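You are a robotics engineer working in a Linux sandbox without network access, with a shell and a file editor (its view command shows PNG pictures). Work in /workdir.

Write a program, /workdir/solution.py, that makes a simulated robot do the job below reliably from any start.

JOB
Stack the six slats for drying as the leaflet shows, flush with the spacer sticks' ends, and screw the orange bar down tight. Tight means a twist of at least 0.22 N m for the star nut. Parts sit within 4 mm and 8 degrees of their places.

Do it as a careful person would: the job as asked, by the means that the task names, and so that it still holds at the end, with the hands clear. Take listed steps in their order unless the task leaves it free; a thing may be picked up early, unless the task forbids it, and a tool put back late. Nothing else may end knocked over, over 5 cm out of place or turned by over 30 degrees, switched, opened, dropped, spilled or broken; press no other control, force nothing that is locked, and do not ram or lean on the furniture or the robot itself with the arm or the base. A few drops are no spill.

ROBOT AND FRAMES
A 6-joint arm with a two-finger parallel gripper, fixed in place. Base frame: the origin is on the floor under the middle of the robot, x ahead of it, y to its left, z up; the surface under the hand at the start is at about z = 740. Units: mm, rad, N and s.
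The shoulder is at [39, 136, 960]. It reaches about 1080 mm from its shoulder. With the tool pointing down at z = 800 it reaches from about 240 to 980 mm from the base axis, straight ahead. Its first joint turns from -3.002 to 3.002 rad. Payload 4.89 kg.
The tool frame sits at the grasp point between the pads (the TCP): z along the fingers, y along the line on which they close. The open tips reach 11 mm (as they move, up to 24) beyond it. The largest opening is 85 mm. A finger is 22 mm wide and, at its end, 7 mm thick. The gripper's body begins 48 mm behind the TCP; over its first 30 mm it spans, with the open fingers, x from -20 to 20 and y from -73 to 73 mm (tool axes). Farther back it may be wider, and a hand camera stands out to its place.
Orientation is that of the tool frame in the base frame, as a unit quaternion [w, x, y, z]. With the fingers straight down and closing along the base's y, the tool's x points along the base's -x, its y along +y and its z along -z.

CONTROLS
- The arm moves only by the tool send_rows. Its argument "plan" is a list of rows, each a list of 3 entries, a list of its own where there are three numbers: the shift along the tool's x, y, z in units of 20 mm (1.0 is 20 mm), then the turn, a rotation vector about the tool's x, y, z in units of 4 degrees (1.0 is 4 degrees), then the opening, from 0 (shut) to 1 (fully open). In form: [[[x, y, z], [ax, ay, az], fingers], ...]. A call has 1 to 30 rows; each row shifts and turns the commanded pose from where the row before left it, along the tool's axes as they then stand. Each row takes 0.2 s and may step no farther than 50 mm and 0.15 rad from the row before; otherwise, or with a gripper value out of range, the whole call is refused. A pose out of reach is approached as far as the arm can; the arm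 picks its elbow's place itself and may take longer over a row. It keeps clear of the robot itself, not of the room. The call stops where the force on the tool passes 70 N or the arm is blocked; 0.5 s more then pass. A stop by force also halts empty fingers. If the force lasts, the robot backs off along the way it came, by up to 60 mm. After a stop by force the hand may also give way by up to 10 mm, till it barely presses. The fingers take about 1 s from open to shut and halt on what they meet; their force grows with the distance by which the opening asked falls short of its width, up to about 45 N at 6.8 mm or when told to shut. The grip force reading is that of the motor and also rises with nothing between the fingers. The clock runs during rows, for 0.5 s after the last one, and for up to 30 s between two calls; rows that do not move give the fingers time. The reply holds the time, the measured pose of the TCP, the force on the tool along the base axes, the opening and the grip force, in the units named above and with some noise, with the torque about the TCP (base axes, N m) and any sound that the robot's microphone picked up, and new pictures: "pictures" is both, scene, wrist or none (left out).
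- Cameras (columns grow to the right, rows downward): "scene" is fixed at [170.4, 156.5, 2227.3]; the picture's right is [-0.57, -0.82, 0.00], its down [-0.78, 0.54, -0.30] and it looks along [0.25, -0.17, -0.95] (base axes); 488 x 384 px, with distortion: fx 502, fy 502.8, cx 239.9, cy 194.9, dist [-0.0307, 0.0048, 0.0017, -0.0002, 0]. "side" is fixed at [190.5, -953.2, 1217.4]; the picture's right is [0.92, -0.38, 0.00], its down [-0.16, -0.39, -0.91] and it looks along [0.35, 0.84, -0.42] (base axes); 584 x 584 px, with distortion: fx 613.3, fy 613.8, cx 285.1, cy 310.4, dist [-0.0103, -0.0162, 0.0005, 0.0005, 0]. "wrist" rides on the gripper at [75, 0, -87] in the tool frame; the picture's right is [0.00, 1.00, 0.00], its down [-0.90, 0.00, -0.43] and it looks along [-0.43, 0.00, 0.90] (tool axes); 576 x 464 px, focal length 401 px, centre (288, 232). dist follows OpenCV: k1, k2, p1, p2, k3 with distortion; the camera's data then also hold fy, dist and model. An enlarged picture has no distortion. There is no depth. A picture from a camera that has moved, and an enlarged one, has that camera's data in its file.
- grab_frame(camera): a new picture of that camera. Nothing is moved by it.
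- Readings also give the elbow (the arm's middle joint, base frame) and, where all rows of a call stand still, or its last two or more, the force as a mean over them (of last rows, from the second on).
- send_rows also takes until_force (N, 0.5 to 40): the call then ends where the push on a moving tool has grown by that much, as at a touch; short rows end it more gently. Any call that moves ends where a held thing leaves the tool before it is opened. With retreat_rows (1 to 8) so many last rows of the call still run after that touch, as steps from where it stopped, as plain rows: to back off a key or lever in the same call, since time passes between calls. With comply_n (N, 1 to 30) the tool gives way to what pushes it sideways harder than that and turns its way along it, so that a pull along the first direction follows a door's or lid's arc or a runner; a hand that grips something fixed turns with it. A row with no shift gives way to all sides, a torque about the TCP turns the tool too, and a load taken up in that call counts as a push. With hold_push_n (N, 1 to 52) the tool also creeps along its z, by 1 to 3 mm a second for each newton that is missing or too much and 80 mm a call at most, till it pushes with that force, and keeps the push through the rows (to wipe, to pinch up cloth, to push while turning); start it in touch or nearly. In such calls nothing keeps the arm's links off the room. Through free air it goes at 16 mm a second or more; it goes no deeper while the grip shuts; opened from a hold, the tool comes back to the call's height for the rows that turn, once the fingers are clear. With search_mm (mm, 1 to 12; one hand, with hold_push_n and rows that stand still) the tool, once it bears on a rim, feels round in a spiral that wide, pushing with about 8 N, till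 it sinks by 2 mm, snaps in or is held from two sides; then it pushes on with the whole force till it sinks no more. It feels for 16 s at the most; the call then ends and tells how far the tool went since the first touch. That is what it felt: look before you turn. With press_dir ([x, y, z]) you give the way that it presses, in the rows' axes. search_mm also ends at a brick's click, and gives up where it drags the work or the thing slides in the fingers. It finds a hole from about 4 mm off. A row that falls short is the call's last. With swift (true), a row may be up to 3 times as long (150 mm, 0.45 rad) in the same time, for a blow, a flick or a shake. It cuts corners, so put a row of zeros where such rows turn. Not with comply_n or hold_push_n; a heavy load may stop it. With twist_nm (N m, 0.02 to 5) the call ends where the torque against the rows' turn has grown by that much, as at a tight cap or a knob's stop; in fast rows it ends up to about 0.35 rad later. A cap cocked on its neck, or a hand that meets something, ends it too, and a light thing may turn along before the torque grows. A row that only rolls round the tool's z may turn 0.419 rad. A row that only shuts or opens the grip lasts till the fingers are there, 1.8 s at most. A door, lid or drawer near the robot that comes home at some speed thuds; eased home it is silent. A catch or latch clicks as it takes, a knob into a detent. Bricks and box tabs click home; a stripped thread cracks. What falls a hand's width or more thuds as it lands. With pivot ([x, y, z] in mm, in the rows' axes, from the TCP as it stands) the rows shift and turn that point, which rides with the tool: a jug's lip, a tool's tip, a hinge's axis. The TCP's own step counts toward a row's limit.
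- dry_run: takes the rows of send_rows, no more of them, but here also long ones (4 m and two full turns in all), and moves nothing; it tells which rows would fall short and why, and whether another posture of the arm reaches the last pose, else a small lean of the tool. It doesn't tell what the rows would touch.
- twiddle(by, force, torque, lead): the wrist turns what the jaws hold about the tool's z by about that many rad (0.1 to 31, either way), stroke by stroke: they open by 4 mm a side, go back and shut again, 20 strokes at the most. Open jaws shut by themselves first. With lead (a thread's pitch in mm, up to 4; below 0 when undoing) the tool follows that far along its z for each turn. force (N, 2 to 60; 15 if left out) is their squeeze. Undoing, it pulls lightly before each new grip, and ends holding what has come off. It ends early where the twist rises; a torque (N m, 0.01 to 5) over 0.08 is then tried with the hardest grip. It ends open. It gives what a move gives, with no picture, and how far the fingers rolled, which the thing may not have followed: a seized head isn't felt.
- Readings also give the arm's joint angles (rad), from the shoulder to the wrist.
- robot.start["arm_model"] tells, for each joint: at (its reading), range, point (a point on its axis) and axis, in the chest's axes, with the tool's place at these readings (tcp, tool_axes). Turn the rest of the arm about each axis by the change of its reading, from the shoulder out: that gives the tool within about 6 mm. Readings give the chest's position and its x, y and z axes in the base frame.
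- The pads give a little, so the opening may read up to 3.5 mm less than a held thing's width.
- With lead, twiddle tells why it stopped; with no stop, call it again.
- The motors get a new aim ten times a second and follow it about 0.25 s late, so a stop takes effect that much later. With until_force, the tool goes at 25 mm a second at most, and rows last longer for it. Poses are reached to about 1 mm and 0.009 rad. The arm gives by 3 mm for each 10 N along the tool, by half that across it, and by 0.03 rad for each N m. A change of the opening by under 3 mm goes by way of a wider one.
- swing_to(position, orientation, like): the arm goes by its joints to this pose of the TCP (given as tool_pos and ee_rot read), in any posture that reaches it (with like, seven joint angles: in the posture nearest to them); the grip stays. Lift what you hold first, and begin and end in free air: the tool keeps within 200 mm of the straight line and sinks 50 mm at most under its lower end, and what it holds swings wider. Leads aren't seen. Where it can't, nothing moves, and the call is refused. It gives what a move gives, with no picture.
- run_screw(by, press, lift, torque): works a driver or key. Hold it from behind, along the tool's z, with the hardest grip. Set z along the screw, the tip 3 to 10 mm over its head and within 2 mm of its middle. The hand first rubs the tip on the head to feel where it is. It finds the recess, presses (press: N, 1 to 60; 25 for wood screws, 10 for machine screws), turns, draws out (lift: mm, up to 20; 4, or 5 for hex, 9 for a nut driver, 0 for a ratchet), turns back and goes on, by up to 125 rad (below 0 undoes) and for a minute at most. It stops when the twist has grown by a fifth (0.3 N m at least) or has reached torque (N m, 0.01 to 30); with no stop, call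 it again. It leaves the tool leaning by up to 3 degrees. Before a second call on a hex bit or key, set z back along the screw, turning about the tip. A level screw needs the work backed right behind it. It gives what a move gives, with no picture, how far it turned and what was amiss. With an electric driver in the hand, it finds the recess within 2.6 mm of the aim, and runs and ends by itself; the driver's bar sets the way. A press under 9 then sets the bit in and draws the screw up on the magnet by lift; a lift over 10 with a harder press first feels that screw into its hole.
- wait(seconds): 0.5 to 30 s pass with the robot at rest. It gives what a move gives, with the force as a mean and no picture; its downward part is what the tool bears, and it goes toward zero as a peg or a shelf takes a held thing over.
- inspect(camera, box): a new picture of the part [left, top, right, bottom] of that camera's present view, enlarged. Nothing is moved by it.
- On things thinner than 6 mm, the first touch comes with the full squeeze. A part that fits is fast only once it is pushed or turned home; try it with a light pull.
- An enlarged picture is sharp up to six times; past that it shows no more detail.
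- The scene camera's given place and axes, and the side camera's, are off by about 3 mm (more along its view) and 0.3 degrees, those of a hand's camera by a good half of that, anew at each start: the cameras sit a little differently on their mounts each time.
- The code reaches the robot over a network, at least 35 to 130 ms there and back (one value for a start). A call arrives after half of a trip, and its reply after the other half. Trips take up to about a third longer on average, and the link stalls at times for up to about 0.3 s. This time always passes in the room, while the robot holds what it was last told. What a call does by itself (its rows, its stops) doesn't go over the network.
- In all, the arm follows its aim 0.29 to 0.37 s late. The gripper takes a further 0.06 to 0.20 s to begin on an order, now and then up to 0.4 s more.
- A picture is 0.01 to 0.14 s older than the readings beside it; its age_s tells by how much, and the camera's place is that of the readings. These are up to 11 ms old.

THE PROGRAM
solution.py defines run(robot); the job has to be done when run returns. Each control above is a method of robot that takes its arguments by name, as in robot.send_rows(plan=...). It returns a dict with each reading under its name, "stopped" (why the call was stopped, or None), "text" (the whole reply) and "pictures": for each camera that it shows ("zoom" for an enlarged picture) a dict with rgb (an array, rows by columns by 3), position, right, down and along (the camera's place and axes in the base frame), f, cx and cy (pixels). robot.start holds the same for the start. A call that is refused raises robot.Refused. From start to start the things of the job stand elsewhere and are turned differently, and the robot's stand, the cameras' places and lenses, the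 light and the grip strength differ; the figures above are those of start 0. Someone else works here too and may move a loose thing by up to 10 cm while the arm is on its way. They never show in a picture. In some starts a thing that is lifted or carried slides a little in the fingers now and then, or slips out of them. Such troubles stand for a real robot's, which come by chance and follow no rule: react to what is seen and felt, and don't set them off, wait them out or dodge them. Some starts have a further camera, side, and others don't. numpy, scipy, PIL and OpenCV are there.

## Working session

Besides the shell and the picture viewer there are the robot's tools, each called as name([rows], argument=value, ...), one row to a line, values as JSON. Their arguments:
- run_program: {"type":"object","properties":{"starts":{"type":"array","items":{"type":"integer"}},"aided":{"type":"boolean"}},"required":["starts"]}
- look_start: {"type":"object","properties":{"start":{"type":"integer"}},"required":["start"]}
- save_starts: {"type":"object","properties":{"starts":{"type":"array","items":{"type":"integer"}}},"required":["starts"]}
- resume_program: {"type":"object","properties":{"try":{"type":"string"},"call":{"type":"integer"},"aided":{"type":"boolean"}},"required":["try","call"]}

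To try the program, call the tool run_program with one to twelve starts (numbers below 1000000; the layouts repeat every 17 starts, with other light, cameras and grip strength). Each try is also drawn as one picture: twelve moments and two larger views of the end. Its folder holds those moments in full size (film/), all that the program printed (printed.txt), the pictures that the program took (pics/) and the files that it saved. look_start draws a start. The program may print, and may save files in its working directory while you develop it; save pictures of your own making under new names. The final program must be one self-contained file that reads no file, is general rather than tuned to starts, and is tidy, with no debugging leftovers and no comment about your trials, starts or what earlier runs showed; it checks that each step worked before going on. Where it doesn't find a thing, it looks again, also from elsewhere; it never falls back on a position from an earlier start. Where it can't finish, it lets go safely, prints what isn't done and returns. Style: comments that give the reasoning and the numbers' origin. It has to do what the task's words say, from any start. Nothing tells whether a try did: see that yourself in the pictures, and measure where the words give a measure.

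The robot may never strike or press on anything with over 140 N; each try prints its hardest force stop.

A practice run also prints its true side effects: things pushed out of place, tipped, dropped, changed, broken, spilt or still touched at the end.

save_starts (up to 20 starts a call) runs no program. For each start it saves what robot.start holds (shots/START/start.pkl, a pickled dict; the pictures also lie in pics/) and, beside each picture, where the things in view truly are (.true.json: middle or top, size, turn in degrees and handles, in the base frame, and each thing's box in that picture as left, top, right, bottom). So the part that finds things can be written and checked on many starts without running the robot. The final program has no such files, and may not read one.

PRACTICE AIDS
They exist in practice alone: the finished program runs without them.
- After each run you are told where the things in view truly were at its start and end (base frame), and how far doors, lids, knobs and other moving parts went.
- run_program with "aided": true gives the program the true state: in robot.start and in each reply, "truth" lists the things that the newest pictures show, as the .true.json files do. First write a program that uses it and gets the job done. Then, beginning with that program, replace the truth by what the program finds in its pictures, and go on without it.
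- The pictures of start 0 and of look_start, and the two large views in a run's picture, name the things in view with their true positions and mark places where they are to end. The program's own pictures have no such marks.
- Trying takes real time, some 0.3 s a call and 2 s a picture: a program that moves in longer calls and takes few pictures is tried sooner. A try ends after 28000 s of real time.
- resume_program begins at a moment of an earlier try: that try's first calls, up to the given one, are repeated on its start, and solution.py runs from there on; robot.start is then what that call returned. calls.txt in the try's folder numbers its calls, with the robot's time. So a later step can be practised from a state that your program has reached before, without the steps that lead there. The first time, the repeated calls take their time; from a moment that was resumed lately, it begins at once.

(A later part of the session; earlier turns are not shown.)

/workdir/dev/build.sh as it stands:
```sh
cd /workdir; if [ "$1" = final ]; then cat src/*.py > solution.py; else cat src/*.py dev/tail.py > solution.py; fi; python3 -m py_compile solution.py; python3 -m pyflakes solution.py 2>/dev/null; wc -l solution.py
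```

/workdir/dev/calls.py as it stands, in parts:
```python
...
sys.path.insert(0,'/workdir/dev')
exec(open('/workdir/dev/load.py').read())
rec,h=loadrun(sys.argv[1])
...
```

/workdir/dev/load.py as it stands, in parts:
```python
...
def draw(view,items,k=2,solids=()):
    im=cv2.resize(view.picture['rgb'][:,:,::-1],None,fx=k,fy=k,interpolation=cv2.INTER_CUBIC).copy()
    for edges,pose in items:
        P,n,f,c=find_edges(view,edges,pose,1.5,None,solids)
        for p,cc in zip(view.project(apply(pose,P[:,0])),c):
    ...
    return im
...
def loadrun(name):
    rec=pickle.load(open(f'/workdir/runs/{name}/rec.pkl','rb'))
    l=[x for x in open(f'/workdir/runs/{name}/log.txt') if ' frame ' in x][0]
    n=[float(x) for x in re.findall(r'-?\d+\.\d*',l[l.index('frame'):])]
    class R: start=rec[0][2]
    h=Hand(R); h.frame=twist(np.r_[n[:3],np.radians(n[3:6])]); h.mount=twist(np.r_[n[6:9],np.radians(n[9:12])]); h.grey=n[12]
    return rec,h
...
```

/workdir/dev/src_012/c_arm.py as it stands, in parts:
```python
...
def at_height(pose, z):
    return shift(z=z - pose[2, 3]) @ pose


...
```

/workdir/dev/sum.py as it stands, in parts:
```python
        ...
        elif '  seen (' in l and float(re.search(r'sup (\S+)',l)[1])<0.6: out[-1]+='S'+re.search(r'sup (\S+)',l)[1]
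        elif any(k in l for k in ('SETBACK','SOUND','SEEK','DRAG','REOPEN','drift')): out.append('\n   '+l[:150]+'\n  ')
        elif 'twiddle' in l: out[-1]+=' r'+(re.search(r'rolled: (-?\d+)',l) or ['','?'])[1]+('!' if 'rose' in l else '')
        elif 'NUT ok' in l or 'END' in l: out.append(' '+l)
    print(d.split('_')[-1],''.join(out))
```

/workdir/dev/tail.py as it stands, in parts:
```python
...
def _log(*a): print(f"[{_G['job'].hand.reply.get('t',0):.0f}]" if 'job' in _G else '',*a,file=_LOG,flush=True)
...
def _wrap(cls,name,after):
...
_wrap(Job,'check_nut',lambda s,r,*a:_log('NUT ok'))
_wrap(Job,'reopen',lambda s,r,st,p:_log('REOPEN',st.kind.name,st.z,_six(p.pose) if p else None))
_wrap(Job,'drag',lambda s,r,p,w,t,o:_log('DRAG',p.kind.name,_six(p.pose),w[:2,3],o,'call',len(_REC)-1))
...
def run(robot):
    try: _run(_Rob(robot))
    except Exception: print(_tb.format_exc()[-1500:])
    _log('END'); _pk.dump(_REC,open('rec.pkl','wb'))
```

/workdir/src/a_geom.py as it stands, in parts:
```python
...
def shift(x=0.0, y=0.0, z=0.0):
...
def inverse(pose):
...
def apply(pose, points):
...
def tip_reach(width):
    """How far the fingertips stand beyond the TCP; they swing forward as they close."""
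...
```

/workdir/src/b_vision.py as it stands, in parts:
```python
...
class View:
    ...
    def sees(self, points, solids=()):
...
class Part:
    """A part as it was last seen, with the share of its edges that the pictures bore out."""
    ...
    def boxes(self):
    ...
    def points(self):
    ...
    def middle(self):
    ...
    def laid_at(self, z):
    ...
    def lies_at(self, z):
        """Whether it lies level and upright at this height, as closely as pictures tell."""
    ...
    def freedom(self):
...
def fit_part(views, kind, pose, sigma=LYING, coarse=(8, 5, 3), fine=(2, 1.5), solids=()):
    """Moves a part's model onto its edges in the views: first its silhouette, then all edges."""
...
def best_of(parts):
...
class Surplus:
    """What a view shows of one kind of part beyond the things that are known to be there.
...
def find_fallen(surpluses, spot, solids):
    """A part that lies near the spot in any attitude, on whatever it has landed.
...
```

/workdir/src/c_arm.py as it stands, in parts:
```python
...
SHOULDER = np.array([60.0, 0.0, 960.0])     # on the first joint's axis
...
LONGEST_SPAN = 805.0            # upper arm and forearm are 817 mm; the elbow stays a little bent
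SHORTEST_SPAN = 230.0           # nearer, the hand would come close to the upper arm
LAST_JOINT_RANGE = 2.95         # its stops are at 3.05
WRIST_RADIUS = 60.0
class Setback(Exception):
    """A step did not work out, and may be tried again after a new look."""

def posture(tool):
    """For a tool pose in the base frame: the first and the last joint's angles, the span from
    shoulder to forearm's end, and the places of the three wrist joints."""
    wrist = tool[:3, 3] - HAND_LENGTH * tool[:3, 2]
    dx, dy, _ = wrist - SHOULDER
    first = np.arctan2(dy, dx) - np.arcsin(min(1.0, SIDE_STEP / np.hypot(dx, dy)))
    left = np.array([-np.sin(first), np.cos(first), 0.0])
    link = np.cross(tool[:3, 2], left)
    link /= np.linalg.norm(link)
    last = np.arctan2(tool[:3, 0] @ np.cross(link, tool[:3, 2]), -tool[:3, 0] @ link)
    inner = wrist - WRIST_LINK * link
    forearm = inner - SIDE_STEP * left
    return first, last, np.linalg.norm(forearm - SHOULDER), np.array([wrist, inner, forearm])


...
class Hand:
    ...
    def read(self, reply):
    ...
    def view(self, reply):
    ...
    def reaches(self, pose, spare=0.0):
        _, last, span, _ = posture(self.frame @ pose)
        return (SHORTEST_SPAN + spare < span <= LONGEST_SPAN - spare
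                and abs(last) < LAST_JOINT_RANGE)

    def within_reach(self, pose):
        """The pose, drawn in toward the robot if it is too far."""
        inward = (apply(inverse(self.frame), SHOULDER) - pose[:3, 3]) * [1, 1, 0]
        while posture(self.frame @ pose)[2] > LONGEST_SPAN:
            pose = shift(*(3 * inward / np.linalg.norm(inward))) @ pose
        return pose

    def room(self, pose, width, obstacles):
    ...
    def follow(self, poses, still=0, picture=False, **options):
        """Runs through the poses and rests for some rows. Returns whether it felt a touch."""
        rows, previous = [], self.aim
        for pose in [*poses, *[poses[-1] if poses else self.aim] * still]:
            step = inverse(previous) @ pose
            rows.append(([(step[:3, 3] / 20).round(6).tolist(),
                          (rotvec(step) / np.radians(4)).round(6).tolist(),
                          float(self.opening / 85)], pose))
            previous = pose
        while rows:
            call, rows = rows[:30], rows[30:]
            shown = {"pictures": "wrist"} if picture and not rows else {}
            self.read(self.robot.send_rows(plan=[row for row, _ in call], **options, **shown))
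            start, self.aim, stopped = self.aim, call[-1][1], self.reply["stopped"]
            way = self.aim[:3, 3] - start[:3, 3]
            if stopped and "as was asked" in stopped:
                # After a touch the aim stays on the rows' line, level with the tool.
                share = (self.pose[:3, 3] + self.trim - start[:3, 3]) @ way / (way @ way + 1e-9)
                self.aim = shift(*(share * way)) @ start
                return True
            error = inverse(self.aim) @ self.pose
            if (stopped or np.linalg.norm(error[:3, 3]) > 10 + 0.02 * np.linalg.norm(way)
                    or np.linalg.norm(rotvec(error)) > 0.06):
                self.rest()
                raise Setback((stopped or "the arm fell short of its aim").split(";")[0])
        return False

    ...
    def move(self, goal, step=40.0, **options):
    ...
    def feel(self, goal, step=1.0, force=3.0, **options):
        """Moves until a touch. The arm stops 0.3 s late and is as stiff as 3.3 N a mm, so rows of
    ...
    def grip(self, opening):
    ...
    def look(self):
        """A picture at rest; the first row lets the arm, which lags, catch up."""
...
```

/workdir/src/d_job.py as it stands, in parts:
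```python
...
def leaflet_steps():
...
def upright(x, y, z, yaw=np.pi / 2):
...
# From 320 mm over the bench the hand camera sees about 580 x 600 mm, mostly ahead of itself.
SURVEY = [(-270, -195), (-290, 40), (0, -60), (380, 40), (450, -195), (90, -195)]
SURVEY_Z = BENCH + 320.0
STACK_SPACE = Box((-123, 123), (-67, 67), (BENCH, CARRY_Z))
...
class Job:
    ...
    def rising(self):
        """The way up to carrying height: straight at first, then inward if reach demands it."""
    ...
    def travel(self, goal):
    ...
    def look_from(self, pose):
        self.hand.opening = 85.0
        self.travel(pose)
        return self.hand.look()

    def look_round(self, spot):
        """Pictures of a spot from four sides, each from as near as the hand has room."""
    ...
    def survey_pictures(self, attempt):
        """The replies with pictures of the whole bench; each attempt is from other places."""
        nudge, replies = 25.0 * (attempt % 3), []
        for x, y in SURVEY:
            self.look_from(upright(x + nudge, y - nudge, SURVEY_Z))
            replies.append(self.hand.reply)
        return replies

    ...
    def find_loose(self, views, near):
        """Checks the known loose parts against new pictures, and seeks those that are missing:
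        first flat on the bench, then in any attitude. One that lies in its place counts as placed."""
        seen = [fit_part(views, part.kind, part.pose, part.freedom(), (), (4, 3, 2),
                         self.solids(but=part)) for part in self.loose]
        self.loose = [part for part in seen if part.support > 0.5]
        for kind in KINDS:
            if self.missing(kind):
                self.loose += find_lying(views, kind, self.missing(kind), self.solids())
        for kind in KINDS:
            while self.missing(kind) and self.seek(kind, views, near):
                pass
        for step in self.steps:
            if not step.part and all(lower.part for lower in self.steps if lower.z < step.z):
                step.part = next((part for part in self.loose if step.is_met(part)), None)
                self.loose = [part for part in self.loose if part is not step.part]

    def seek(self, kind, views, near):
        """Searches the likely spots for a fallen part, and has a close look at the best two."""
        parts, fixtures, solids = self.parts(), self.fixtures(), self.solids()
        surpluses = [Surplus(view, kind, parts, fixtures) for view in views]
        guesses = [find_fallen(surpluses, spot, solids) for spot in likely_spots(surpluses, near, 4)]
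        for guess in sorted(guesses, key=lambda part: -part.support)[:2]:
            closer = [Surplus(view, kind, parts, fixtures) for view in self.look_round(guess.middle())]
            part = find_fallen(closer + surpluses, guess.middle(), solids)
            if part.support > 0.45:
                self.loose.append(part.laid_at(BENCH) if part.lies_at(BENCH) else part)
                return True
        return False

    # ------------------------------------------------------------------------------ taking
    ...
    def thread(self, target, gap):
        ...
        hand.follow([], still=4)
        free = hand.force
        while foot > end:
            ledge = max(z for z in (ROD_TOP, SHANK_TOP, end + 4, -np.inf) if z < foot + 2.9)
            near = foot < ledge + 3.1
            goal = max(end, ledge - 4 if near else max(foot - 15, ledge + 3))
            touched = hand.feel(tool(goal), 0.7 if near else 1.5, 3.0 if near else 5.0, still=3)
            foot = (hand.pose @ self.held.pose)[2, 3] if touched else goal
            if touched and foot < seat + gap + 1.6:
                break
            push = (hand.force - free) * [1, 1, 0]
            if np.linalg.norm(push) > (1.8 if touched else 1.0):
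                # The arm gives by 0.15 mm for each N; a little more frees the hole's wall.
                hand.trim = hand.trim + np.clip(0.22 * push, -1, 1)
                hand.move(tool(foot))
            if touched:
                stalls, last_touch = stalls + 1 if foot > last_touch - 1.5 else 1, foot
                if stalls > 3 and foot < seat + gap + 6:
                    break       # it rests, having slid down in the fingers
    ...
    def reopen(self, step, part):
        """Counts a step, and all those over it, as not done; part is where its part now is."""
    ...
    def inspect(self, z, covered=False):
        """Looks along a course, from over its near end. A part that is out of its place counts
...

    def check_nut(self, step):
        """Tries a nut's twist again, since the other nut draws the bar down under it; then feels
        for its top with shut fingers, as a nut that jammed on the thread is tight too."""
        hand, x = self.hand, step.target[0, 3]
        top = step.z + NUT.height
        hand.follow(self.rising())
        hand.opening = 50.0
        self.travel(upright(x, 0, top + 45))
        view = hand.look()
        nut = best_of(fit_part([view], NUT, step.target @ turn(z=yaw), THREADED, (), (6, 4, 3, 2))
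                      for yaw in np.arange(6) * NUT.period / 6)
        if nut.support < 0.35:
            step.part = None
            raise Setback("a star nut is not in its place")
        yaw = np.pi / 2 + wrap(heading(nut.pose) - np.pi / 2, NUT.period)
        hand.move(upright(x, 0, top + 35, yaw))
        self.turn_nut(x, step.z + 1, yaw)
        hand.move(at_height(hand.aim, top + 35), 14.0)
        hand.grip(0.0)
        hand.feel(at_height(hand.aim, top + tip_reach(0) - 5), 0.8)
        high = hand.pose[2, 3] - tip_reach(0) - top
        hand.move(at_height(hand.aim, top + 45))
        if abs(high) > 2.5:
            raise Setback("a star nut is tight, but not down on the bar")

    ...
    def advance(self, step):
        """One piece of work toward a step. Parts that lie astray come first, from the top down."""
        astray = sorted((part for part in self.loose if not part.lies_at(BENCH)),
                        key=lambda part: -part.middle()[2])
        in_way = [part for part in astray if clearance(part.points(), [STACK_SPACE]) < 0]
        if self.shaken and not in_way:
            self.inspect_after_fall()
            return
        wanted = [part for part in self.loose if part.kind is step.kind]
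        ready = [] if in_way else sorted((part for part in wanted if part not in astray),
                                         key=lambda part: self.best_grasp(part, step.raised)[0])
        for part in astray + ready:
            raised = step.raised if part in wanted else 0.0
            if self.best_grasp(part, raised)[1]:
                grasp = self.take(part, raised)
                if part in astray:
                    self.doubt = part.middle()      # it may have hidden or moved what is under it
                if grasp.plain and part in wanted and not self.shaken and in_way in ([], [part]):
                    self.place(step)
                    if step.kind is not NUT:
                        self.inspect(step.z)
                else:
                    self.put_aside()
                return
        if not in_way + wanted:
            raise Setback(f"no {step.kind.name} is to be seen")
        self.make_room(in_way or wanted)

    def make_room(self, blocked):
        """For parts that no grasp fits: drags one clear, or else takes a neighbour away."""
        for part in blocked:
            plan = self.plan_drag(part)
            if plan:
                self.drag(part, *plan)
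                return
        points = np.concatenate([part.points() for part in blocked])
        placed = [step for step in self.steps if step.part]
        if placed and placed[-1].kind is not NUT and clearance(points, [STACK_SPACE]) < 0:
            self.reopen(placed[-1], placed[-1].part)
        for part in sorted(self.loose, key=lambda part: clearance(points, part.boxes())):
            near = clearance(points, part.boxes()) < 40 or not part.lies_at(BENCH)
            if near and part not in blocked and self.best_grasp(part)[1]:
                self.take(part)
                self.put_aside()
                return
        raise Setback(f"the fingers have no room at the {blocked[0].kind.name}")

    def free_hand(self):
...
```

```bash
cd /workdir; python3 - <<'E'
import re
def sub(f,a,b):
    s=open(f).read(); assert s.count(a)==1,(f,a,s.count(a)); open(f,'w').write(s.replace(a,b))
C='src/c_arm.py'; D='src/d_job.py'
sub(C,'''LAST_JOINT_RANGE = 2.95 ''','''RIGHTMOST = -1.88               # of the first joint: from -1.93 on, the arm meets the robot's body
LAST_JOINT_RANGE = 2.95 ''')
sub(C,'''def posture(tool):''','''class OutOfReach(Setback):
    """The arm has stopped short of its aim without having met anything."""


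def posture(tool):''')
sub(C,'''        _, last, span, _ = posture(self.frame @ pose)
        return (SHORTEST_SPAN + spare < span <= LONGEST_SPAN - spare
                and abs(last) < LAST_JOINT_RANGE)
''','''        first, last, span, _ = posture(self.frame @ pose)
        return (SHORTEST_SPAN + spare < span <= LONGEST_SPAN - spare
                and first >= RIGHTMOST and abs(last) < LAST_JOINT_RANGE)
''')
sub(C,'''        """The pose, drawn in toward the robot if it is too far."""
        inward = (apply(inverse(self.frame), SHOULDER) - pose[:3, 3]) * [1, 1, 0]
        while posture(self.frame @ pose)[2] > LONGEST_SPAN:
            pose = shift(*(3 * inward / np.linalg.norm(inward))) @ pose
        return pose
''','''        """The pose, drawn to the left and in toward the robot as far as need be."""
        inward = (apply(inverse(self.frame), SHOULDER) - pose[:3, 3]) * [1, 1, 0]
        inward *= 3 / np.linalg.norm(inward)
        while posture(self.frame @ pose)[0] < RIGHTMOST:
            pose = shift(*np.cross(inward, [0, 0, 1])) @ pose
        while posture(self.frame @ pose)[2] > LONGEST_SPAN:
            pose = shift(*inward) @ pose
        return pose
''')
sub(C,'''                raise Setback((stopped or "the arm fell short of its aim").split(";")[0])
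''','''                if stopped:
                    raise Setback(stopped.split(";")[0])
                raise OutOfReach("the arm fell short of its aim")
''')
sub(D,'''        self.hand.opening = 85.0
        self.travel(pose)
        return self.hand.look()
''','''        """A picture from that pose, or from as near to it as the arm gets."""
        self.hand.opening = 85.0
        with contextlib.suppress(OutOfReach):
            self.travel(pose)
        return self.hand.look()
''')
sub(D,'''SURVEY = [(-270, -195), (-290, 40), (0, -60), (380, 40), (450, -195), (90, -195)]
''','''# The last picture is taken toward the robot, to see behind the stack.
SURVEY = [(-270, -195, 1), (-290, 40, 1), (0, -60, 1), (380, 40, 1), (450, -195, 1), (90, -195, 1),
          (0, 90, -1)]
''')
sub(D,'''        for x, y in SURVEY:
            self.look_from(upright(x + nudge, y - nudge, SURVEY_Z))
''','''        for x, y, facing in SURVEY:
            self.look_from(upright(x + nudge, y - nudge, SURVEY_Z, facing * np.pi / 2))
''')
sub(D,'''        seen = [fit_part(views, part.kind, part.pose, part.freedom(), (), (4, 3, 2),
                         self.solids(but=part)) for part in self.loose]
        self.loose = [part for part in seen if part.support > 0.5]
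''','''        kept = []
        for part in self.loose:
            solids = self.solids(but=part)
            seen = fit_part(views, part.kind, part.pose, part.freedom(), (), (4, 3, 2), solids)
            if seen.support > 0.5:
                kept.append(seen)
            elif max(view.sees(part.points(), solids).mean() for view in views) < 0.5:
                kept.append(part)       # it is hidden, and will be looked at before it is taken
        self.loose = kept
''')
sub(D,'''        """Searches the likely spots for a fallen part, and has a close look at the best two."""
''','''        """Searches the likely spots for a fallen part. The best guesses get a close look, till
        one is beyond doubt; from afar, a shadow may pass for a black nut."""
''')
sub(D,'''        for guess in sorted(guesses, key=lambda part: -part.support)[:2]:
            closer = [Surplus(view, kind, parts, fixtures) for view in self.look_round(guess.middle())]
            part = find_fallen(closer + surpluses, guess.middle(), solids)
            if part.support > 0.45:
                self.loose.append(part.laid_at(BENCH) if part.lies_at(BENCH) else part)
                return True
        return False
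''','''        best = Part(kind, np.eye(4), 0.0)
        for guess in sorted(guesses, key=lambda part: -part.support)[:3]:
            spot = guess.middle()
            closer = [Surplus(view, kind, parts, fixtures) for view in self.look_round(spot)]
            if any(each.view.sees(spot[None], self.room)[0] for each in closer):
                best = best_of([best, find_fallen(closer + surpluses, spot, solids)])
            if best.support > 0.7:
                break
        if best.support > 0.45:
            self.loose.append(best.laid_at(BENCH) if best.lies_at(BENCH) else best)
        return best.support > 0.45
''')
sub(D,'''        raise Setback(f"the fingers have no room at the {blocked[0].kind.name}")
''','''        # They may have been mistaken, so they are sought afresh.
        self.loose = [part for part in self.loose if part not in blocked]
        raise Setback(f"the fingers have no room at the {blocked[0].kind.name}")
''')
# bar seating
sub(D,'''            if touched and foot < seat + gap + 1.6:
                break
''','''            # The bar's seat is only 3 mm under the shanks' tops: one end may still hang there.
            sure = self.held.kind is not BAR or foot > last_touch - 0.8
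            if touched and sure and foot < seat + gap + 1.6:
                break
''')
sub(D,'''    def check_nut(self, step):''','''    def feel_top(self, x, y, top, yaw):
        """By how much more than that height the shut fingers find something to stand up."""
        hand = self.hand
        tool = upright(x, y, top + tip_reach(0), yaw)
        hand.follow(self.rising())
        hand.grip(0.0)
        self.travel(shift(z=9) @ tool)
        hand.feel(shift(z=-6) @ tool, 0.8)
        high = hand.pose[2, 3] - tool[2, 3]
        hand.follow(self.rising())
        return high

    def check_bar(self, step):
        """Feels for both ends of the bar. One that hangs on a rod's shank is 3 mm too high, and
        its nut would tighten without pressing on the stack; then the bar is put on again."""
        highs = [self.feel_top(x, -35, step.z + BAR.height, np.pi / 2) for x in (-ROD_X, ROD_X)]
        if max(highs) > 1.5 or np.ptp(highs) > 1.8:
            self.reopen(step, step.part)

    def check_nut(self, step):''')
sub(D,'''        hand.move(at_height(hand.aim, top + 35), 14.0)
        hand.grip(0.0)
        hand.feel(at_height(hand.aim, top + tip_reach(0) - 5), 0.8)
        high = hand.pose[2, 3] - tip_reach(0) - top
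        hand.move(at_height(hand.aim, top + 45))
        if abs(high) > 2.5:
''','''        if abs(self.feel_top(x, 0, top, yaw)) > 2.0:
''')
sub(D,'''                        self.inspect(step.z)
                else:''','''                        self.inspect(step.z)
                    if step.kind is BAR and step.part:
                        self.check_bar(step)
                else:''')
T='dev/tail.py'
sub(T,"_wrap(Job,'reopen'","_wrap(Job,'feel_top',lambda s,r,*a:_log('  TOP',round(r,2),'F',s.hand.force))\n_wrap(Job,'reopen'")
sub(T,"    _log('END'); _pk.dump(_REC,open('rec.pkl','wb'))","""    _log('END')
    for _,_,r in _REC:
        for p in (r.get('pictures') or {}).values():
            if isinstance(p.get('rgb'),np.ndarray): p['rgb']=cv2.imencode('.jpg',p['rgb'][:,:,::-1],[cv2.IMWRITE_JPEG_QUALITY,98,cv2.IMWRITE_JPEG_SAMPLING_FACTOR,cv2.IMWRITE_JPEG_SAMPLING_FACTOR_444])[1].tobytes()
    _pk.dump(_REC,open('rec.pkl','wb'))""")
sub('dev/load.py',"    l=[x for x in open(f","""    for _,_,r in rec:
        for p in (r.get('pictures') or {}).values():
            if isinstance(p.get('rgb'),bytes): p['rgb']=np.ascontiguousarray(cv2.imdecode(np.frombuffer(p['rgb'],np.uint8),1)[:,:,::-1])
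    l=[x for x in open(f""")
s=open('dev/sum.py').read()
s=s.replace(",'drift')",")").replace("        elif 'NUT ok'","        elif 'TOP' in l: out.append(' T'+l.split()[2])\n        elif 'NUT ok'")
open('dev/sum.py','w').write(s)
E
python3 -c "import cv2; print(cv2.__version__, cv2.IMWRITE_JPEG_SAMPLING_FACTOR_444)"; cat dev/calls.py; sh dev/build.sh; python3 dev/t12.py | tail -3; python3 dev/t9.py
```

```text
4.12.0 1118481
import sys
sys.path.insert(0,'/workdir/dev')
exec(open('/workdir/dev/load.py').read())
rec,h=loadrun(sys.argv[1])
for c in range(int(sys.argv[2]),min(len(rec),int(sys.argv[3])+1)):
    n,k,r=rec[c]
    if 'tool_pos' not in r: print(c,n); continue
    T=h.pose_in(r); S=np.eye(4)
    for row in k.get('plan',[]): S=S@twist(np.r_[np.array(row[0])*20,np.radians(np.array(row[1])*4)])
    print(c,n[:5],len(k.get('plan',[])),'d',(T[:3,:3]@S[:3,3]).round(1),'->',T[:3,3].round(1),'tilt',np.degrees(lean(T)).round(0),'w',r['width'],'F',(h.frame[:3,:3].T@r['wrist_force']).round(1),{a:b for a,b in k.items() if a!='plan'} or '',(r['stopped'] or '')[:60])
1898 solution.py
14 sl:-5 sl:-5 st:-5g6 st:-5 sl:-5 sl:-3 st:-5 st:43->(257,2) sl:-5 sl:16 ba:-5 nu:-5 nu:49->(-211,63) t 2
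15 sl:-5 sl:-5 st:-5g6 st:-5 sl:-5 sl:-5 st:-5 st:-5 sl:40->(-205,-90) sl:91->(-348,-23) ba:-5 nu:-5 nu:49->(179,124) t 10
16 sl:-5 sl:-5 st:-5g6 st:-5 sl:-5 sl:-5 st:49->(-294,60) st:85->(288,56) sl:-5 sl:-5 ba:-5 nu:-5 nu:30 t 1
start0.0 r nut spots [166, 2, 604] views 6 err [0 0 1] tilt 179 180 sup 0.79 t 22 0 17
start0.1 stick spots [21, 85, 426] views 5 err [0 0 0] tilt 89 90 sup 0.84 t 12 0 6
start0.2 slat spots [3, 834, 166] views 6 err [1 0 1] tilt 10 170 sup 0.80 t 5 0 11
start0.3 stick spots [15, 111, 93] views 5 err [0 0 0] tilt 4 0 sup 0.90 t 7 0 8
start0.4 slat spots [17, 685, 220] views 7 err [0 1 0] tilt 86 86 sup 0.94 t 4 0 9
start3.0 r nut spots [2, 167, 147] views 6 err [0 0 0] tilt 1 0 sup 0.90 t 6 0 9
start3.1 stick spots [18, 87, 277] views 6 err [0 0 1] tilt 4 176 sup 0.84 t 5 0 7
start3.2 r nut spots [392, 464, 290] views 2 err [-270   88   52] tilt 93 90 sup 0.30 t 4 0 2
start3.3 slat spots [9, 445, 163] views 6 err [0 0 0] tilt 1 180 sup 0.94 t 5 0 8
start3.4 s bar spots [49, 108, 231] views 7 err [ 0 -1  1] tilt 1 1 sup 0.91 t 4 0 14
```

run_program(starts=[15,0,3,6,9,11], aided=true)

```text
start 15: the program ran to its end; ended at 1373 s after 482 calls; force stops 0; side effects: none; picture: runs/016_start15/film.png
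truly, at the start (base frame, mm): fresh sawn slat middle [501.0, -360.0, 747.0], turned -40.0 degrees; fresh sawn slat middle [197.0, -583.0, 747.0], turned -42.0 degrees; spacer stick middle [605.0, -231.0, 747.0], turned -43.0 degrees; spacer stick middle [374.0, -723.0, 747.0], turned -124.0 degrees; fresh sawn slat middle [519.0, -239.0, 747.0], turned -43.0 degrees; fresh sawn slat middle [96.0, -664.0, 747.0], turned -37.0 degrees; spacer stick middle [732.0, -374.0, 747.0], turned 178.0 degrees; spacer stick middle [244.0, -884.0, 747.0], turned 33.0 degrees; fresh sawn slat middle [629.0, -148.0, 747.0], turned -51.0 degrees; fresh sawn slat middle [61.0, -769.0, 747.0], turned 138.0 degrees; press bar middle [263.0, -423.0, 746.0], turned -146.0 degrees; star nut middle [541.0, -577.0, 751.0], turned 155.0 degrees; star nut middle [439.0, -607.0, 751.0], turned -136.0 degrees
truly, at the end (base frame, mm): fresh sawn slat middle [427.0, -548.0, 829.0], turned -135.0 degrees; fresh sawn slat middle [371.0, -491.0, 800.0], turned -135.0 degrees; spacer stick middle [460.0, -460.0, 786.0], turned -45.0 degrees; spacer stick middle [340.0, -579.0, 814.0], turned -45.0 degrees; fresh sawn slat middle [427.0, -548.0, 771.0], turned -135.0 degrees; fresh sawn slat middle [428.0, -548.0, 800.0], turned -135.0 degrees; spacer stick middle [339.0, -580.0, 786.0], turned 135.0 degrees; spacer stick middle [460.0, -460.0, 815.0], turned -45.0 degrees; fresh sawn slat middle [371.0, -491.0, 829.0], turned -135.0 degrees; fresh sawn slat middle [371.0, -492.0, 771.0], turned 45.0 degrees; press bar middle [399.0, -520.0, 842.0], turned 45.0 degrees; star nut middle [460.0, -460.0, 859.0], turned 56.0 degrees; star nut middle [339.0, -580.0, 859.0], turned -99.0 degrees
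truly, parts that move: workshop door lever turns from 0 (shut) to 40 (open) degrees: -0 at the start, -0 to -0 on the way, -0 at the end; brown mailer left inner wall turns from 90 (shut) to 0 (open) degrees: 0 at the start, 0 to 0 on the way, 0 at the end; brown mailer left wall top turns from 90 (shut) to 0 (open) degrees: 0 at the start, 0 to 0 on the way, 0 at the end; brown mailer left outer wall turns from 90 (shut) to 0 (open) degrees: 0 at the start, 0 to 0 on the way, 0 at the end; brown mailer left lid wing turns from 90 (shut) to 0 (open) degrees: 0 at the start, 0 to 0 on the way, 0 at the end
Done: the slats are stacked and both star nuts are tight.

start 0: the program ran to its end; ended at 1429 s after 515 calls; force stops 0; side effects: none; picture: runs/016_start0/film.png
truly, at the start (base frame, mm): fresh sawn slat middle [531.0, 185.0, 747.0], turned 3.0 degrees; fresh sawn slat middle [523.0, -253.0, 747.0], turned 2.0 degrees; spacer stick middle [697.0, 131.0, 747.0], turned -78.0 degrees; spacer stick middle [747.0, -308.0, 747.0], turned -139.0 degrees; fresh sawn slat middle [485.0, 264.0, 747.0], turned 3.0 degrees; fresh sawn slat middle [471.0, -335.0, 747.0], turned -6.0 degrees; spacer stick middle [851.0, 262.0, 747.0], turned 2.0 degrees; spacer stick middle [556.0, -190.0, 747.0], turned -4.0 degrees; fresh sawn slat middle [554.0, 380.0, 747.0], turned 5.0 degrees; fresh sawn slat middle [478.0, -472.0, 747.0], turned -20.0 degrees; press bar middle [446.0, -38.0, 746.0], turned -86.0 degrees; star nut middle [400.0, 111.0, 751.0], turned 38.0 degrees; star nut middle [427.0, -179.0, 751.0], turned 95.0 degrees
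truly, at the end (base frame, mm): fresh sawn slat middle [560.0, -36.0, 800.0], turned -90.0 degrees; fresh sawn slat middle [560.0, -35.0, 771.0], turned -90.0 degrees; spacer stick middle [601.0, 49.0, 786.0], turned -180.0 degrees; spacer stick middle [600.0, -120.0, 786.0], turned -180.0 degrees; fresh sawn slat middle [641.0, -35.0, 800.0], turned -90.0 degrees; fresh sawn slat middle [640.0, -36.0, 771.0], turned -91.0 degrees; spacer stick middle [600.0, -121.0, 814.0], turned 0.0 degrees; spacer stick middle [599.0, 50.0, 815.0], turned 0.0 degrees; fresh sawn slat middle [559.0, -35.0, 829.0], turned -90.0 degrees; fresh sawn slat middle [641.0, -36.0, 829.0], turned -90.0 degrees; press bar middle [600.0, -35.0, 842.0], turned -90.0 degrees; star nut middle [600.0, -120.0, 859.0], turned 58.0 degrees; star nut middle [600.0, 50.0, 859.0], turned 29.0 degrees
truly, parts that move: workshop door lever turns from 0 (shut) to 40 (open) degrees: -0 at the start, -0 to -0 on the way, -0 at the end; brown mailer left inner wall turns from 90 (shut) to 0 (open) degrees: 0 at the start, 0 to 0 on the way, 0 at the end; brown mailer left wall top turns from 90 (shut) to 0 (open) degrees: 0 at the start, 0 to 0 on the way, 0 at the end; brown mailer left outer wall turns from 90 (shut) to 0 (open) degrees: 0 at the start, 0 to 0 on the way, 0 at the end; brown mailer left front ear turns from 90 (shut) to 0 (open) degrees: -0 at the start, -0 to -0 on the way, -0 at the end
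Trying again: the fingers met something at the slat.
Trying again: the slat does not go into its place.
Done: the slats are stacked and both star nuts are tight.

start 3: the program ran to its end; ended at 1458 s after 478 calls; force stops 0; side effects: none; picture: runs/016_start3/film.png
truly, at the start (base frame, mm): fresh sawn slat middle [336.0, 598.0, 747.0], turned 46.0 degrees; fresh sawn slat middle [633.0, 279.0, 747.0], turned 44.0 degrees; spacer stick middle [495.0, 671.0, 747.0], turned -134.0 degrees; spacer stick middle [772.0, 445.0, 747.0], turned -27.0 degrees; fresh sawn slat middle [265.0, 628.0, 747.0], turned 42.0 degrees; fresh sawn slat middle [691.0, 221.0, 747.0], turned 46.0 degrees; spacer stick middle [412.0, 833.0, 747.0], turned 135.0 degrees; spacer stick middle [891.0, 459.0, 747.0], turned -22.0 degrees; fresh sawn slat middle [236.0, 737.0, 747.0], turned 48.0 degrees; fresh sawn slat middle [765.0, 156.0, 747.0], turned 44.0 degrees; press bar middle [411.0, 392.0, 746.0], turned -50.0 degrees; star nut middle [369.0, 762.0, 751.0], turned -45.0 degrees; star nut middle [601.0, 345.0, 751.0], turned 74.0 degrees; workshop door lever middle [-130.0, 538.0, 1021.0], turned to -0.0 degrees (shut 0.0, open 40.0); workshop door middle [-334.0, 334.0, 999.0], turned to 0.0 degrees (shut 0.0, open 100.0)
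truly, at the end (base frame, mm): fresh sawn slat middle [583.0, 533.0, 829.0], turned -45.0 degrees; fresh sawn slat middle [527.0, 477.0, 771.0], turned -45.0 degrees; spacer stick middle [495.0, 566.0, 786.0], turned -135.0 degrees; spacer stick middle [615.0, 445.0, 786.0], turned 45.0 degrees; fresh sawn slat middle [528.0, 477.0, 800.0], turned -45.0 degrees; fresh sawn slat middle [528.0, 477.0, 829.0], turned -45.0 degrees; spacer stick middle [495.0, 566.0, 815.0], turned -135.0 degrees; spacer stick middle [615.0, 445.0, 814.0], turned 45.0 degrees; fresh sawn slat middle [584.0, 534.0, 800.0], turned -45.0 degrees; fresh sawn slat middle [584.0, 534.0, 771.0], turned -45.0 degrees; press bar middle [555.0, 505.0, 842.0], turned 135.0 degrees; star nut middle [495.0, 566.0, 860.0], turned -13.0 degrees; star nut middle [615.0, 445.0, 859.0], turned 71.0 degrees
truly, parts that move: workshop door lever turns from 0 (shut) to 40 (open) degrees: -0 at the start, -0 to -0 on the way, -0 at the end; workshop door turns from 0 (shut) to 100 (open) degrees: 0 at the start, 0 to 0 on the way, 0 at the end; brown mailer left inner wall turns from 90 (shut) to 0 (open) degrees: 0 at the start, 0 to 0 on the way, 0 at the end; brown mailer left wall top turns from 90 (shut) to 0 (open) degrees: 0 at the start, 0 to 0 on the way, 0 at the end; brown mailer left outer wall turns from 90 (shut) to 0 (open) degrees: 0 at the start, 0 to 0 on the way, 0 at the end
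Done: the slats are stacked and both star nuts are tight.

start 6: the program ran to its end; ended at 1560 s after 594 calls; force stops 0; side effects: none; picture: runs/016_start6/film.png
truly, at the start (base frame, mm): fresh sawn slat middle [343.0, 458.0, 747.0], turned 51.0 degrees; fresh sawn slat middle [650.0, 144.0, 747.0], turned 45.0 degrees; spacer stick middle [518.0, 589.0, 747.0], turned -26.0 degrees; spacer stick middle [742.0, 433.0, 747.0], turned 124.0 degrees; fresh sawn slat middle [302.0, 547.0, 747.0], turned 41.0 degrees; fresh sawn slat middle [720.0, 109.0, 747.0], turned 47.0 degrees; spacer stick middle [512.0, 758.0, 747.0], turned 95.0 degrees; spacer stick middle [948.0, 335.0, 747.0], turned -157.0 degrees; fresh sawn slat middle [237.0, 630.0, 747.0], turned -145.0 degrees; fresh sawn slat middle [820.0, 22.0, 747.0], turned -150.0 degrees; press bar middle [486.0, 294.0, 746.0], turned -46.0 degrees; star nut middle [392.0, 397.0, 751.0], turned -97.0 degrees; star nut middle [565.0, 164.0, 751.0], turned 39.0 degrees; workshop door lever middle [-94.0, 432.0, 1021.0], turned to -0.0 degrees (shut 0.0, open 40.0)
truly, at the end (base frame, mm): fresh sawn slat middle [618.0, 427.0, 771.0], turned -45.0 degrees; fresh sawn slat middle [563.0, 372.0, 771.0], turned -45.0 degrees; spacer stick middle [530.0, 459.0, 815.0], turned -135.0 degrees; spacer stick middle [530.0, 460.0, 786.0], turned 45.0 degrees; fresh sawn slat middle [619.0, 428.0, 829.0], turned -45.0 degrees; fresh sawn slat middle [563.0, 372.0, 800.0], turned -45.0 degrees; spacer stick middle [651.0, 340.0, 786.0], turned 45.0 degrees; spacer stick middle [651.0, 340.0, 814.0], turned -135.0 degrees; fresh sawn slat middle [563.0, 372.0, 829.0], turned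 135.0 degrees; fresh sawn slat middle [619.0, 428.0, 800.0], turned 135.0 degrees; press bar middle [590.0, 400.0, 842.0], turned -45.0 degrees; star nut middle [650.0, 340.0, 859.0], turned -119.0 degrees; star nut middle [530.0, 460.0, 860.0], turned 33.0 degrees
truly, parts that move: workshop door lever turns from 0 (shut) to 40 (open) degrees: -0 at the start, -0 to -0 on the way, -0 at the end; brown mailer left inner wall turns from 90 (shut) to 0 (open) degrees: 0 at the start, 0 to 0 on the way, 0 at the end; brown mailer left wall top turns from 90 (shut) to 0 (open) degrees: 0 at the start, 0 to 0 on the way, 0 at the end; brown mailer left front ear turns from 90 (shut) to 0 (open) degrees: -0 at the start, -0 to -0 on the way, -0 at the end; brown mailer left outer wall turns from 90 (shut) to 0 (open) degrees: 0 at the start, 0 to 0 on the way, 0 at the end
Trying again: stopped in row 11: the held thing left the tool.
Trying again: stopped in row 8: the held thing left the tool.
Trying again: the slat does not go into its place.
Done: the slats are stacked and both star nuts are tight.

start 9: the program ran to its end; ended at 1279 s after 450 calls; force stops 0; side effects: none; picture: runs/016_start9/film.png
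truly, at the start (base frame, mm): fresh sawn slat middle [548.0, 82.0, 747.0], turned 4.0 degrees; fresh sawn slat middle [518.0, -309.0, 747.0], turned 2.0 degrees; spacer stick middle [704.0, 194.0, 747.0], turned -93.0 degrees; spacer stick middle [738.0, -229.0, 747.0], turned -108.0 degrees; fresh sawn slat middle [519.0, 197.0, 747.0], turned 1.0 degrees; fresh sawn slat middle [545.0, -382.0, 747.0], turned 1.0 degrees; spacer stick middle [814.0, 282.0, 747.0], turned 4.0 degrees; spacer stick middle [746.0, -377.0, 747.0], turned -87.0 degrees; fresh sawn slat middle [593.0, 319.0, 747.0], turned 170.0 degrees; fresh sawn slat middle [581.0, -497.0, 747.0], turned -12.0 degrees; press bar middle [483.0, -87.0, 746.0], turned -95.0 degrees; star nut middle [762.0, 74.0, 751.0], turned 8.0 degrees; star nut middle [566.0, -232.0, 751.0], turned -174.0 degrees; leaflet middle [932.0, -34.0, 873.0], turned -92.0 degrees
truly, at the end (base frame, mm): fresh sawn slat middle [611.0, -86.0, 771.0], turned -90.0 degrees; fresh sawn slat middle [690.0, -86.0, 829.0], turned -90.0 degrees; spacer stick middle [650.0, -171.0, 814.0], turned 180.0 degrees; spacer stick middle [650.0, -1.0, 786.0], turned -2.0 degrees; fresh sawn slat middle [689.0, -85.0, 800.0], turned -90.0 degrees; fresh sawn slat middle [610.0, -85.0, 829.0], turned -90.0 degrees; spacer stick middle [650.0, -1.0, 815.0], turned 0.0 degrees; spacer stick middle [650.0, -171.0, 786.0], turned 0.0 degrees; fresh sawn slat middle [610.0, -86.0, 800.0], turned 90.0 degrees; fresh sawn slat middle [690.0, -85.0, 771.0], turned -90.0 degrees; press bar middle [650.0, -86.0, 842.0], turned 90.0 degrees; star nut middle [650.0, 0.0, 859.0], turned -31.0 degrees; star nut middle [650.0, -170.0, 859.0],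 turned -135.0 degrees; leaflet middle [932.0, -34.0, 873.0], turned -92.0 degrees
truly, parts that move: workshop door lever turns from 0 (shut) to 40 (open) degrees: -0 at the start, -0 to -0 on the way, -0 at the end; brown mailer left inner wall turns from 90 (shut) to 0 (open) degrees: 0 at the start, 0 to 0 on the way, 0 at the end; brown mailer left wall top turns from 90 (shut) to 0 (open) degrees: 0 at the start, 0 to 0 on the way, 0 at the end; brown mailer left outer wall turns from 90 (shut) to 0 (open) degrees: 0 at the start, 0 to 0 on the way, 0 at the end; brown mailer left front ear turns from 90 (shut) to 0 (open) degrees: -0 at the start, -0 to -0 on the way, -0 at the end
Trying again: stopped in row 14: the held thing left the tool.
Done: the slats are stacked and both star nuts are tight.

start 11: the program ran to its end; ended at 1351 s after 453 calls; force stops 0; side effects: none; picture: runs/016_start11/film.png
truly, at the start (base frame, mm): fresh sawn slat middle [366.0, 484.0, 747.0], turned 65.0 degrees; fresh sawn slat middle [627.0, 220.0, 747.0], turned 39.0 degrees; spacer stick middle [537.0, 615.0, 747.0], turned -179.0 degrees; spacer stick middle [790.0, 272.0, 747.0], turned -47.0 degrees; fresh sawn slat middle [278.0, 589.0, 747.0], turned 50.0 degrees; fresh sawn slat middle [677.0, 151.0, 747.0], turned 43.0 degrees; spacer stick middle [487.0, 750.0, 747.0], turned 44.0 degrees; spacer stick middle [880.0, 373.0, 747.0], turned 38.0 degrees; fresh sawn slat middle [370.0, 829.0, 747.0], turned 48.0 degrees; fresh sawn slat middle [739.0, 85.0, 747.0], turned 50.0 degrees; press bar middle [460.0, 293.0, 746.0], turned -53.0 degrees; star nut middle [151.0, 608.0, 751.0], turned -63.0 degrees; star nut middle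 [791.0, 29.0, 751.0], turned 83.0 degrees; workshop door lever middle [-130.0, 467.0, 1021.0], turned to -0.0 degrees (shut 0.0, open 40.0)
truly, at the end (base frame, mm): fresh sawn slat middle [526.0, 406.0, 829.0], turned -45.0 degrees; fresh sawn slat middle [527.0, 406.0, 800.0], turned -45.0 degrees; spacer stick middle [616.0, 375.0, 815.0], turned -135.0 degrees; spacer stick middle [616.0, 375.0, 786.0], turned 45.0 degrees; fresh sawn slat middle [583.0, 462.0, 771.0], turned -45.0 degrees; fresh sawn slat middle [584.0, 462.0, 800.0], turned -45.0 degrees; spacer stick middle [495.0, 495.0, 786.0], turned 45.0 degrees; spacer stick middle [495.0, 495.0, 814.0], turned -135.0 degrees; fresh sawn slat middle [583.0, 463.0, 829.0], turned -45.0 degrees; fresh sawn slat middle [527.0, 407.0, 771.0], turned -45.0 degrees; press bar middle [555.0, 435.0, 842.0], turned 135.0 degrees; star nut middle [495.0, 495.0, 859.0], turned -31.0 degrees; star nut middle [615.0, 375.0, 860.0], turned 172.0 degrees
truly, parts that move: workshop door lever turns from 0 (shut) to 40 (open) degrees: -0 at the start, -0 to -0 on the way, -0 at the end; brown mailer left inner wall turns from 90 (shut) to 0 (open) degrees: 0 at the start, 0 to 0 on the way, 0 at the end; brown mailer left wall top turns from 90 (shut) to 0 (open) degrees: 0 at the start, 0 to 0 on the way, 0 at the end; brown mailer left front ear turns from 90 (shut) to 0 (open) degrees: -0 at the start, -0 to -0 on the way, -0 at the end; brown mailer left outer wall turns from 90 (shut) to 0 (open) degrees: 0 at the start, 0 to 0 on the way, 0 at the end
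Trying again: stopped in row 11: the held thing left the tool.
Done: the slats are stacked and both star nuts are tight.
```

```bash
cd /workdir; python3 dev/sum.py 016; ls -la runs/016_start6
```

```text
start0 
   [96] SETBACK in take the fingers met something at the slat call 33 (436.5,-123.6,773.7|[ 103.3 -147.2   -0.3])
   sl: sl: st: st:t779 sl: sl: stc30:t740 st:t808 stc39:t740 st:t808 sl: slc11:
   [730] SETBACK in place the slat does not go into its place call 343 (11.7,-39.5,855.3|[   0.1 -179.4   -0. ])
  t742 sl: ba:t839t837t837 T-0.4 T-0.4 nu:t856 r17 r15 r5! nu:H0.68t863 r18 r15 r3! r0! T-1.0 [1393] NUT ok r0! T-0.9 [1425] NUT ok [1429] END
start3  sl: sl: st: st:t779S0.59 sl: sl: st:t807 stc38:t740 st:t808
   [580] REOPEN spacer stick 808.0 None
  
   [692] SEEK spacer stick True (85.7,-0.7,808.4|[  0.8  -0.9 -89.8]) 0.9 truth-est [ 0.1 -0.2 -0.4] yaw -0.2 tilt 0 call 302
   sl: sl: ba:t861t837t836 T-0.7 T-0.5 nu:t859 r17 r15 r4! nu:t856 r18 r15 r3! r0! T-0.7 [1419] NUT ok r0! T-1.4 [1454] NUT ok [1458] END
start6  sl:
   [103] SETBACK in place stopped in row 11: the held thing left the tool call 39 (-259.4,-81.3,911.5|[ 106.5 -145.1   -0. ])
   sl: sl: st:t839 st:t778 sl: sl:
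   [480] SETBACK in place stopped in row 8: the held thing left the tool call 232 (299.1,-115.2,882.3|[-129.8  124.3   -0. ])
   sl:
   [607] SETBACK in place the slat does not go into its place call 291 (9.6,-40.7,823.2|[  0.2 179.5  -0.1])
  t745 sl:H0.73 st:t839t808 stc30:t740 st:t839t807 sl: slc8: ba:t837t837 T-0.6 T-0.7 nu:t863 r17 r15 r4! nu:t856 r18 r15 r4! r0! T-0.8 [1522] NUT ok r0! T-1.3 [1555] NUT ok [1560] END
start9  sl: sl: st:
   [204] SETBACK in place stopped in row 14: the held thing left the tool call 91 (-190.4,44.7,908.2|[  48.3 -173.2   -0.1])
   st:t839t785 st:t839t779 sl: sl: st:t808S0.59 st:t808 sl: sl: ba:t836t837 T-0.5 T-0.6 nu:H0.68t863 r17 r15 r5! nu:H0.73t862 r18 r15 r3! r0! T-1.2 [1243] NUT ok r0! T-1.1 [1274] NUT ok [1279] END
start11  sl: sl:
   [162] SETBACK in place stopped in row 11: the held thing left the tool call 68 (175.4,-96.0,910.5|[ 106.4 -145.     0.1])
   sl: st: st:t779 sl: sl: st:t808 st:t807 slc-3: slc0: ba:t858t836t837 T-0.6 T-0.6 nu:H0.74t856 r17 r15 r6! nu:H0.71t856 r18 r15 r2! r0! T-1.3 [1314] NUT ok r0! T-0.8 [1346] NUT ok [1351] END
start15  sl: sl: st: st:t779 sl: sl: st:t808 st:t808S0.46 slc40: sl: slc80: sl: ba:t836t836 T-0.8 T-0.7 nu:t856 r18 r15 r5! nuc49:t740 nu:t856 r18 r15 r3! r0! T-1.1 [1338] NUT ok r0! T-0.9 [1369] NUT ok [1373] END
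total 14368
drwxr-xr-x  4 agent agent     4096 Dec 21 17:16 .
drwxr-xr-x 45 agent agent     4096 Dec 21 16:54 ..
-rw-r--r--  1 agent agent    13014 Jan  1  1970 calls.txt
drwxr-xr-x  2 agent agent     4096 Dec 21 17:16 film
-rw-r--r--  1 agent agent  1301050 Jan  1  1970 film.png
-rw-r--r--  1 agent agent    15511 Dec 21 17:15 log.txt
drwxr-xr-x  2 agent agent    12288 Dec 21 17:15 pics
-rw-r--r--  1 agent agent      234 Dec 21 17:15 printed.txt
-rw-r--r--  1 agent agent 13253077 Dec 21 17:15 rec.pkl
-rw-r--r--  1 agent agent    94035 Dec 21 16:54 solution.py
```

```bash
cd /workdir; grep -h "seen" runs/016_start*/log.txt | awk '{for(i=1;i<=NF;i++) if($i=="sup") print $(i+1)}' | sort -n | head -20 | tr '\n' ' '; echo; grep -B3 -A1 REOPEN runs/016_start3/log.txt | cut -c1-160; grep "seen.*sup 0.[45]" runs/016_start*/log.txt | cut -c1-170
cat > dev/t13.py <<'E'
exec(open('/workdir/dev/load.py').read())
ims=[]
for name,c,z in eval(sys.argv[1]):
    rec,h=loadrun(name)
    while 'wrist' not in (rec[c][2].get('pictures') or {}): c+=1
    v=h.view(rec[c][2]); st=[s for s in leaflet_steps() if s.z<=z]
    items=[]
    for s in st[-2:]:
        solids=JIG_SOLIDS+[b for o in st if o is not s for b in Part(o.kind,o.target).boxes()]
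        p=fit_part([v],STICK,s.target,THREADED,(),(6,4,2,2),solids); print(name,c,round(p.support,2)); items.append((np.concatenate([STICK.edges,STICK.holes]),p.pose))
    ims.append(draw(v,items,2,JIG_SOLIDS)[100:800,100:1052])
cv2.imwrite('dev/a.png',np.hstack(ims))
E
```

```text
0.46 0.59 0.59 0.66 0.68 0.68 0.70 0.70 0.72 0.72 0.73 0.73 0.73 0.73 0.73 0.74 0.75 0.75 0.75 0.76 
[571]     feel False (84.9,-1.0,810.1|[ 0.   0.2 90. ]) err [-0.1 -1. ] F [ 0.2  0.1 -0.4]
[573]     feel True (85.4,-0.9,808.0|[ 0.   0.2 90. ]) err [ 0.5 -0.9] F [-0.4  0.5  0. ]
[575]   let go (85.4,-0.9,808.0|[ 0.   0.2 90. ])
[580] REOPEN spacer stick 808.0 None
[580]   seen (-85.0,0.0,808.0|[-0.   0.  90.8]) sup 0.70 truth-est [-0.4  0.4 -0. ] yaw -0.8 tilt 0 call 269
runs/016_start15/log.txt:[543]   seen (85.0,-0.0,808.0|[-0.  -0.  88.3]) sup 0.46 truth-est [-0.7 -0.3  0. ] yaw 0.9 tilt 0 call 249
runs/016_start3/log.txt:[322]   seen (84.9,-0.0,779.0|[-0.  -0.  90.2]) sup 0.59 truth-est [ 0.1 -0.2  0. ] yaw -0.2 tilt 0 call 139
runs/016_start9/log.txt:[564]   seen (-85.0,-0.0,808.0|[ 0.  -0.  90.1]) sup 0.59 truth-est [ 0.1  0.3 -0. ] yaw -0.1 tilt 0 call 263
```

```bash
cd /workdir; python3 dev/t13.py "[('016_start3',269,808),('016_start15',249,808)]"
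```

```text
016_start3 269 0.68
016_start3 269 0.11
016_start15 249 0.96
016_start15 249 0.48
```

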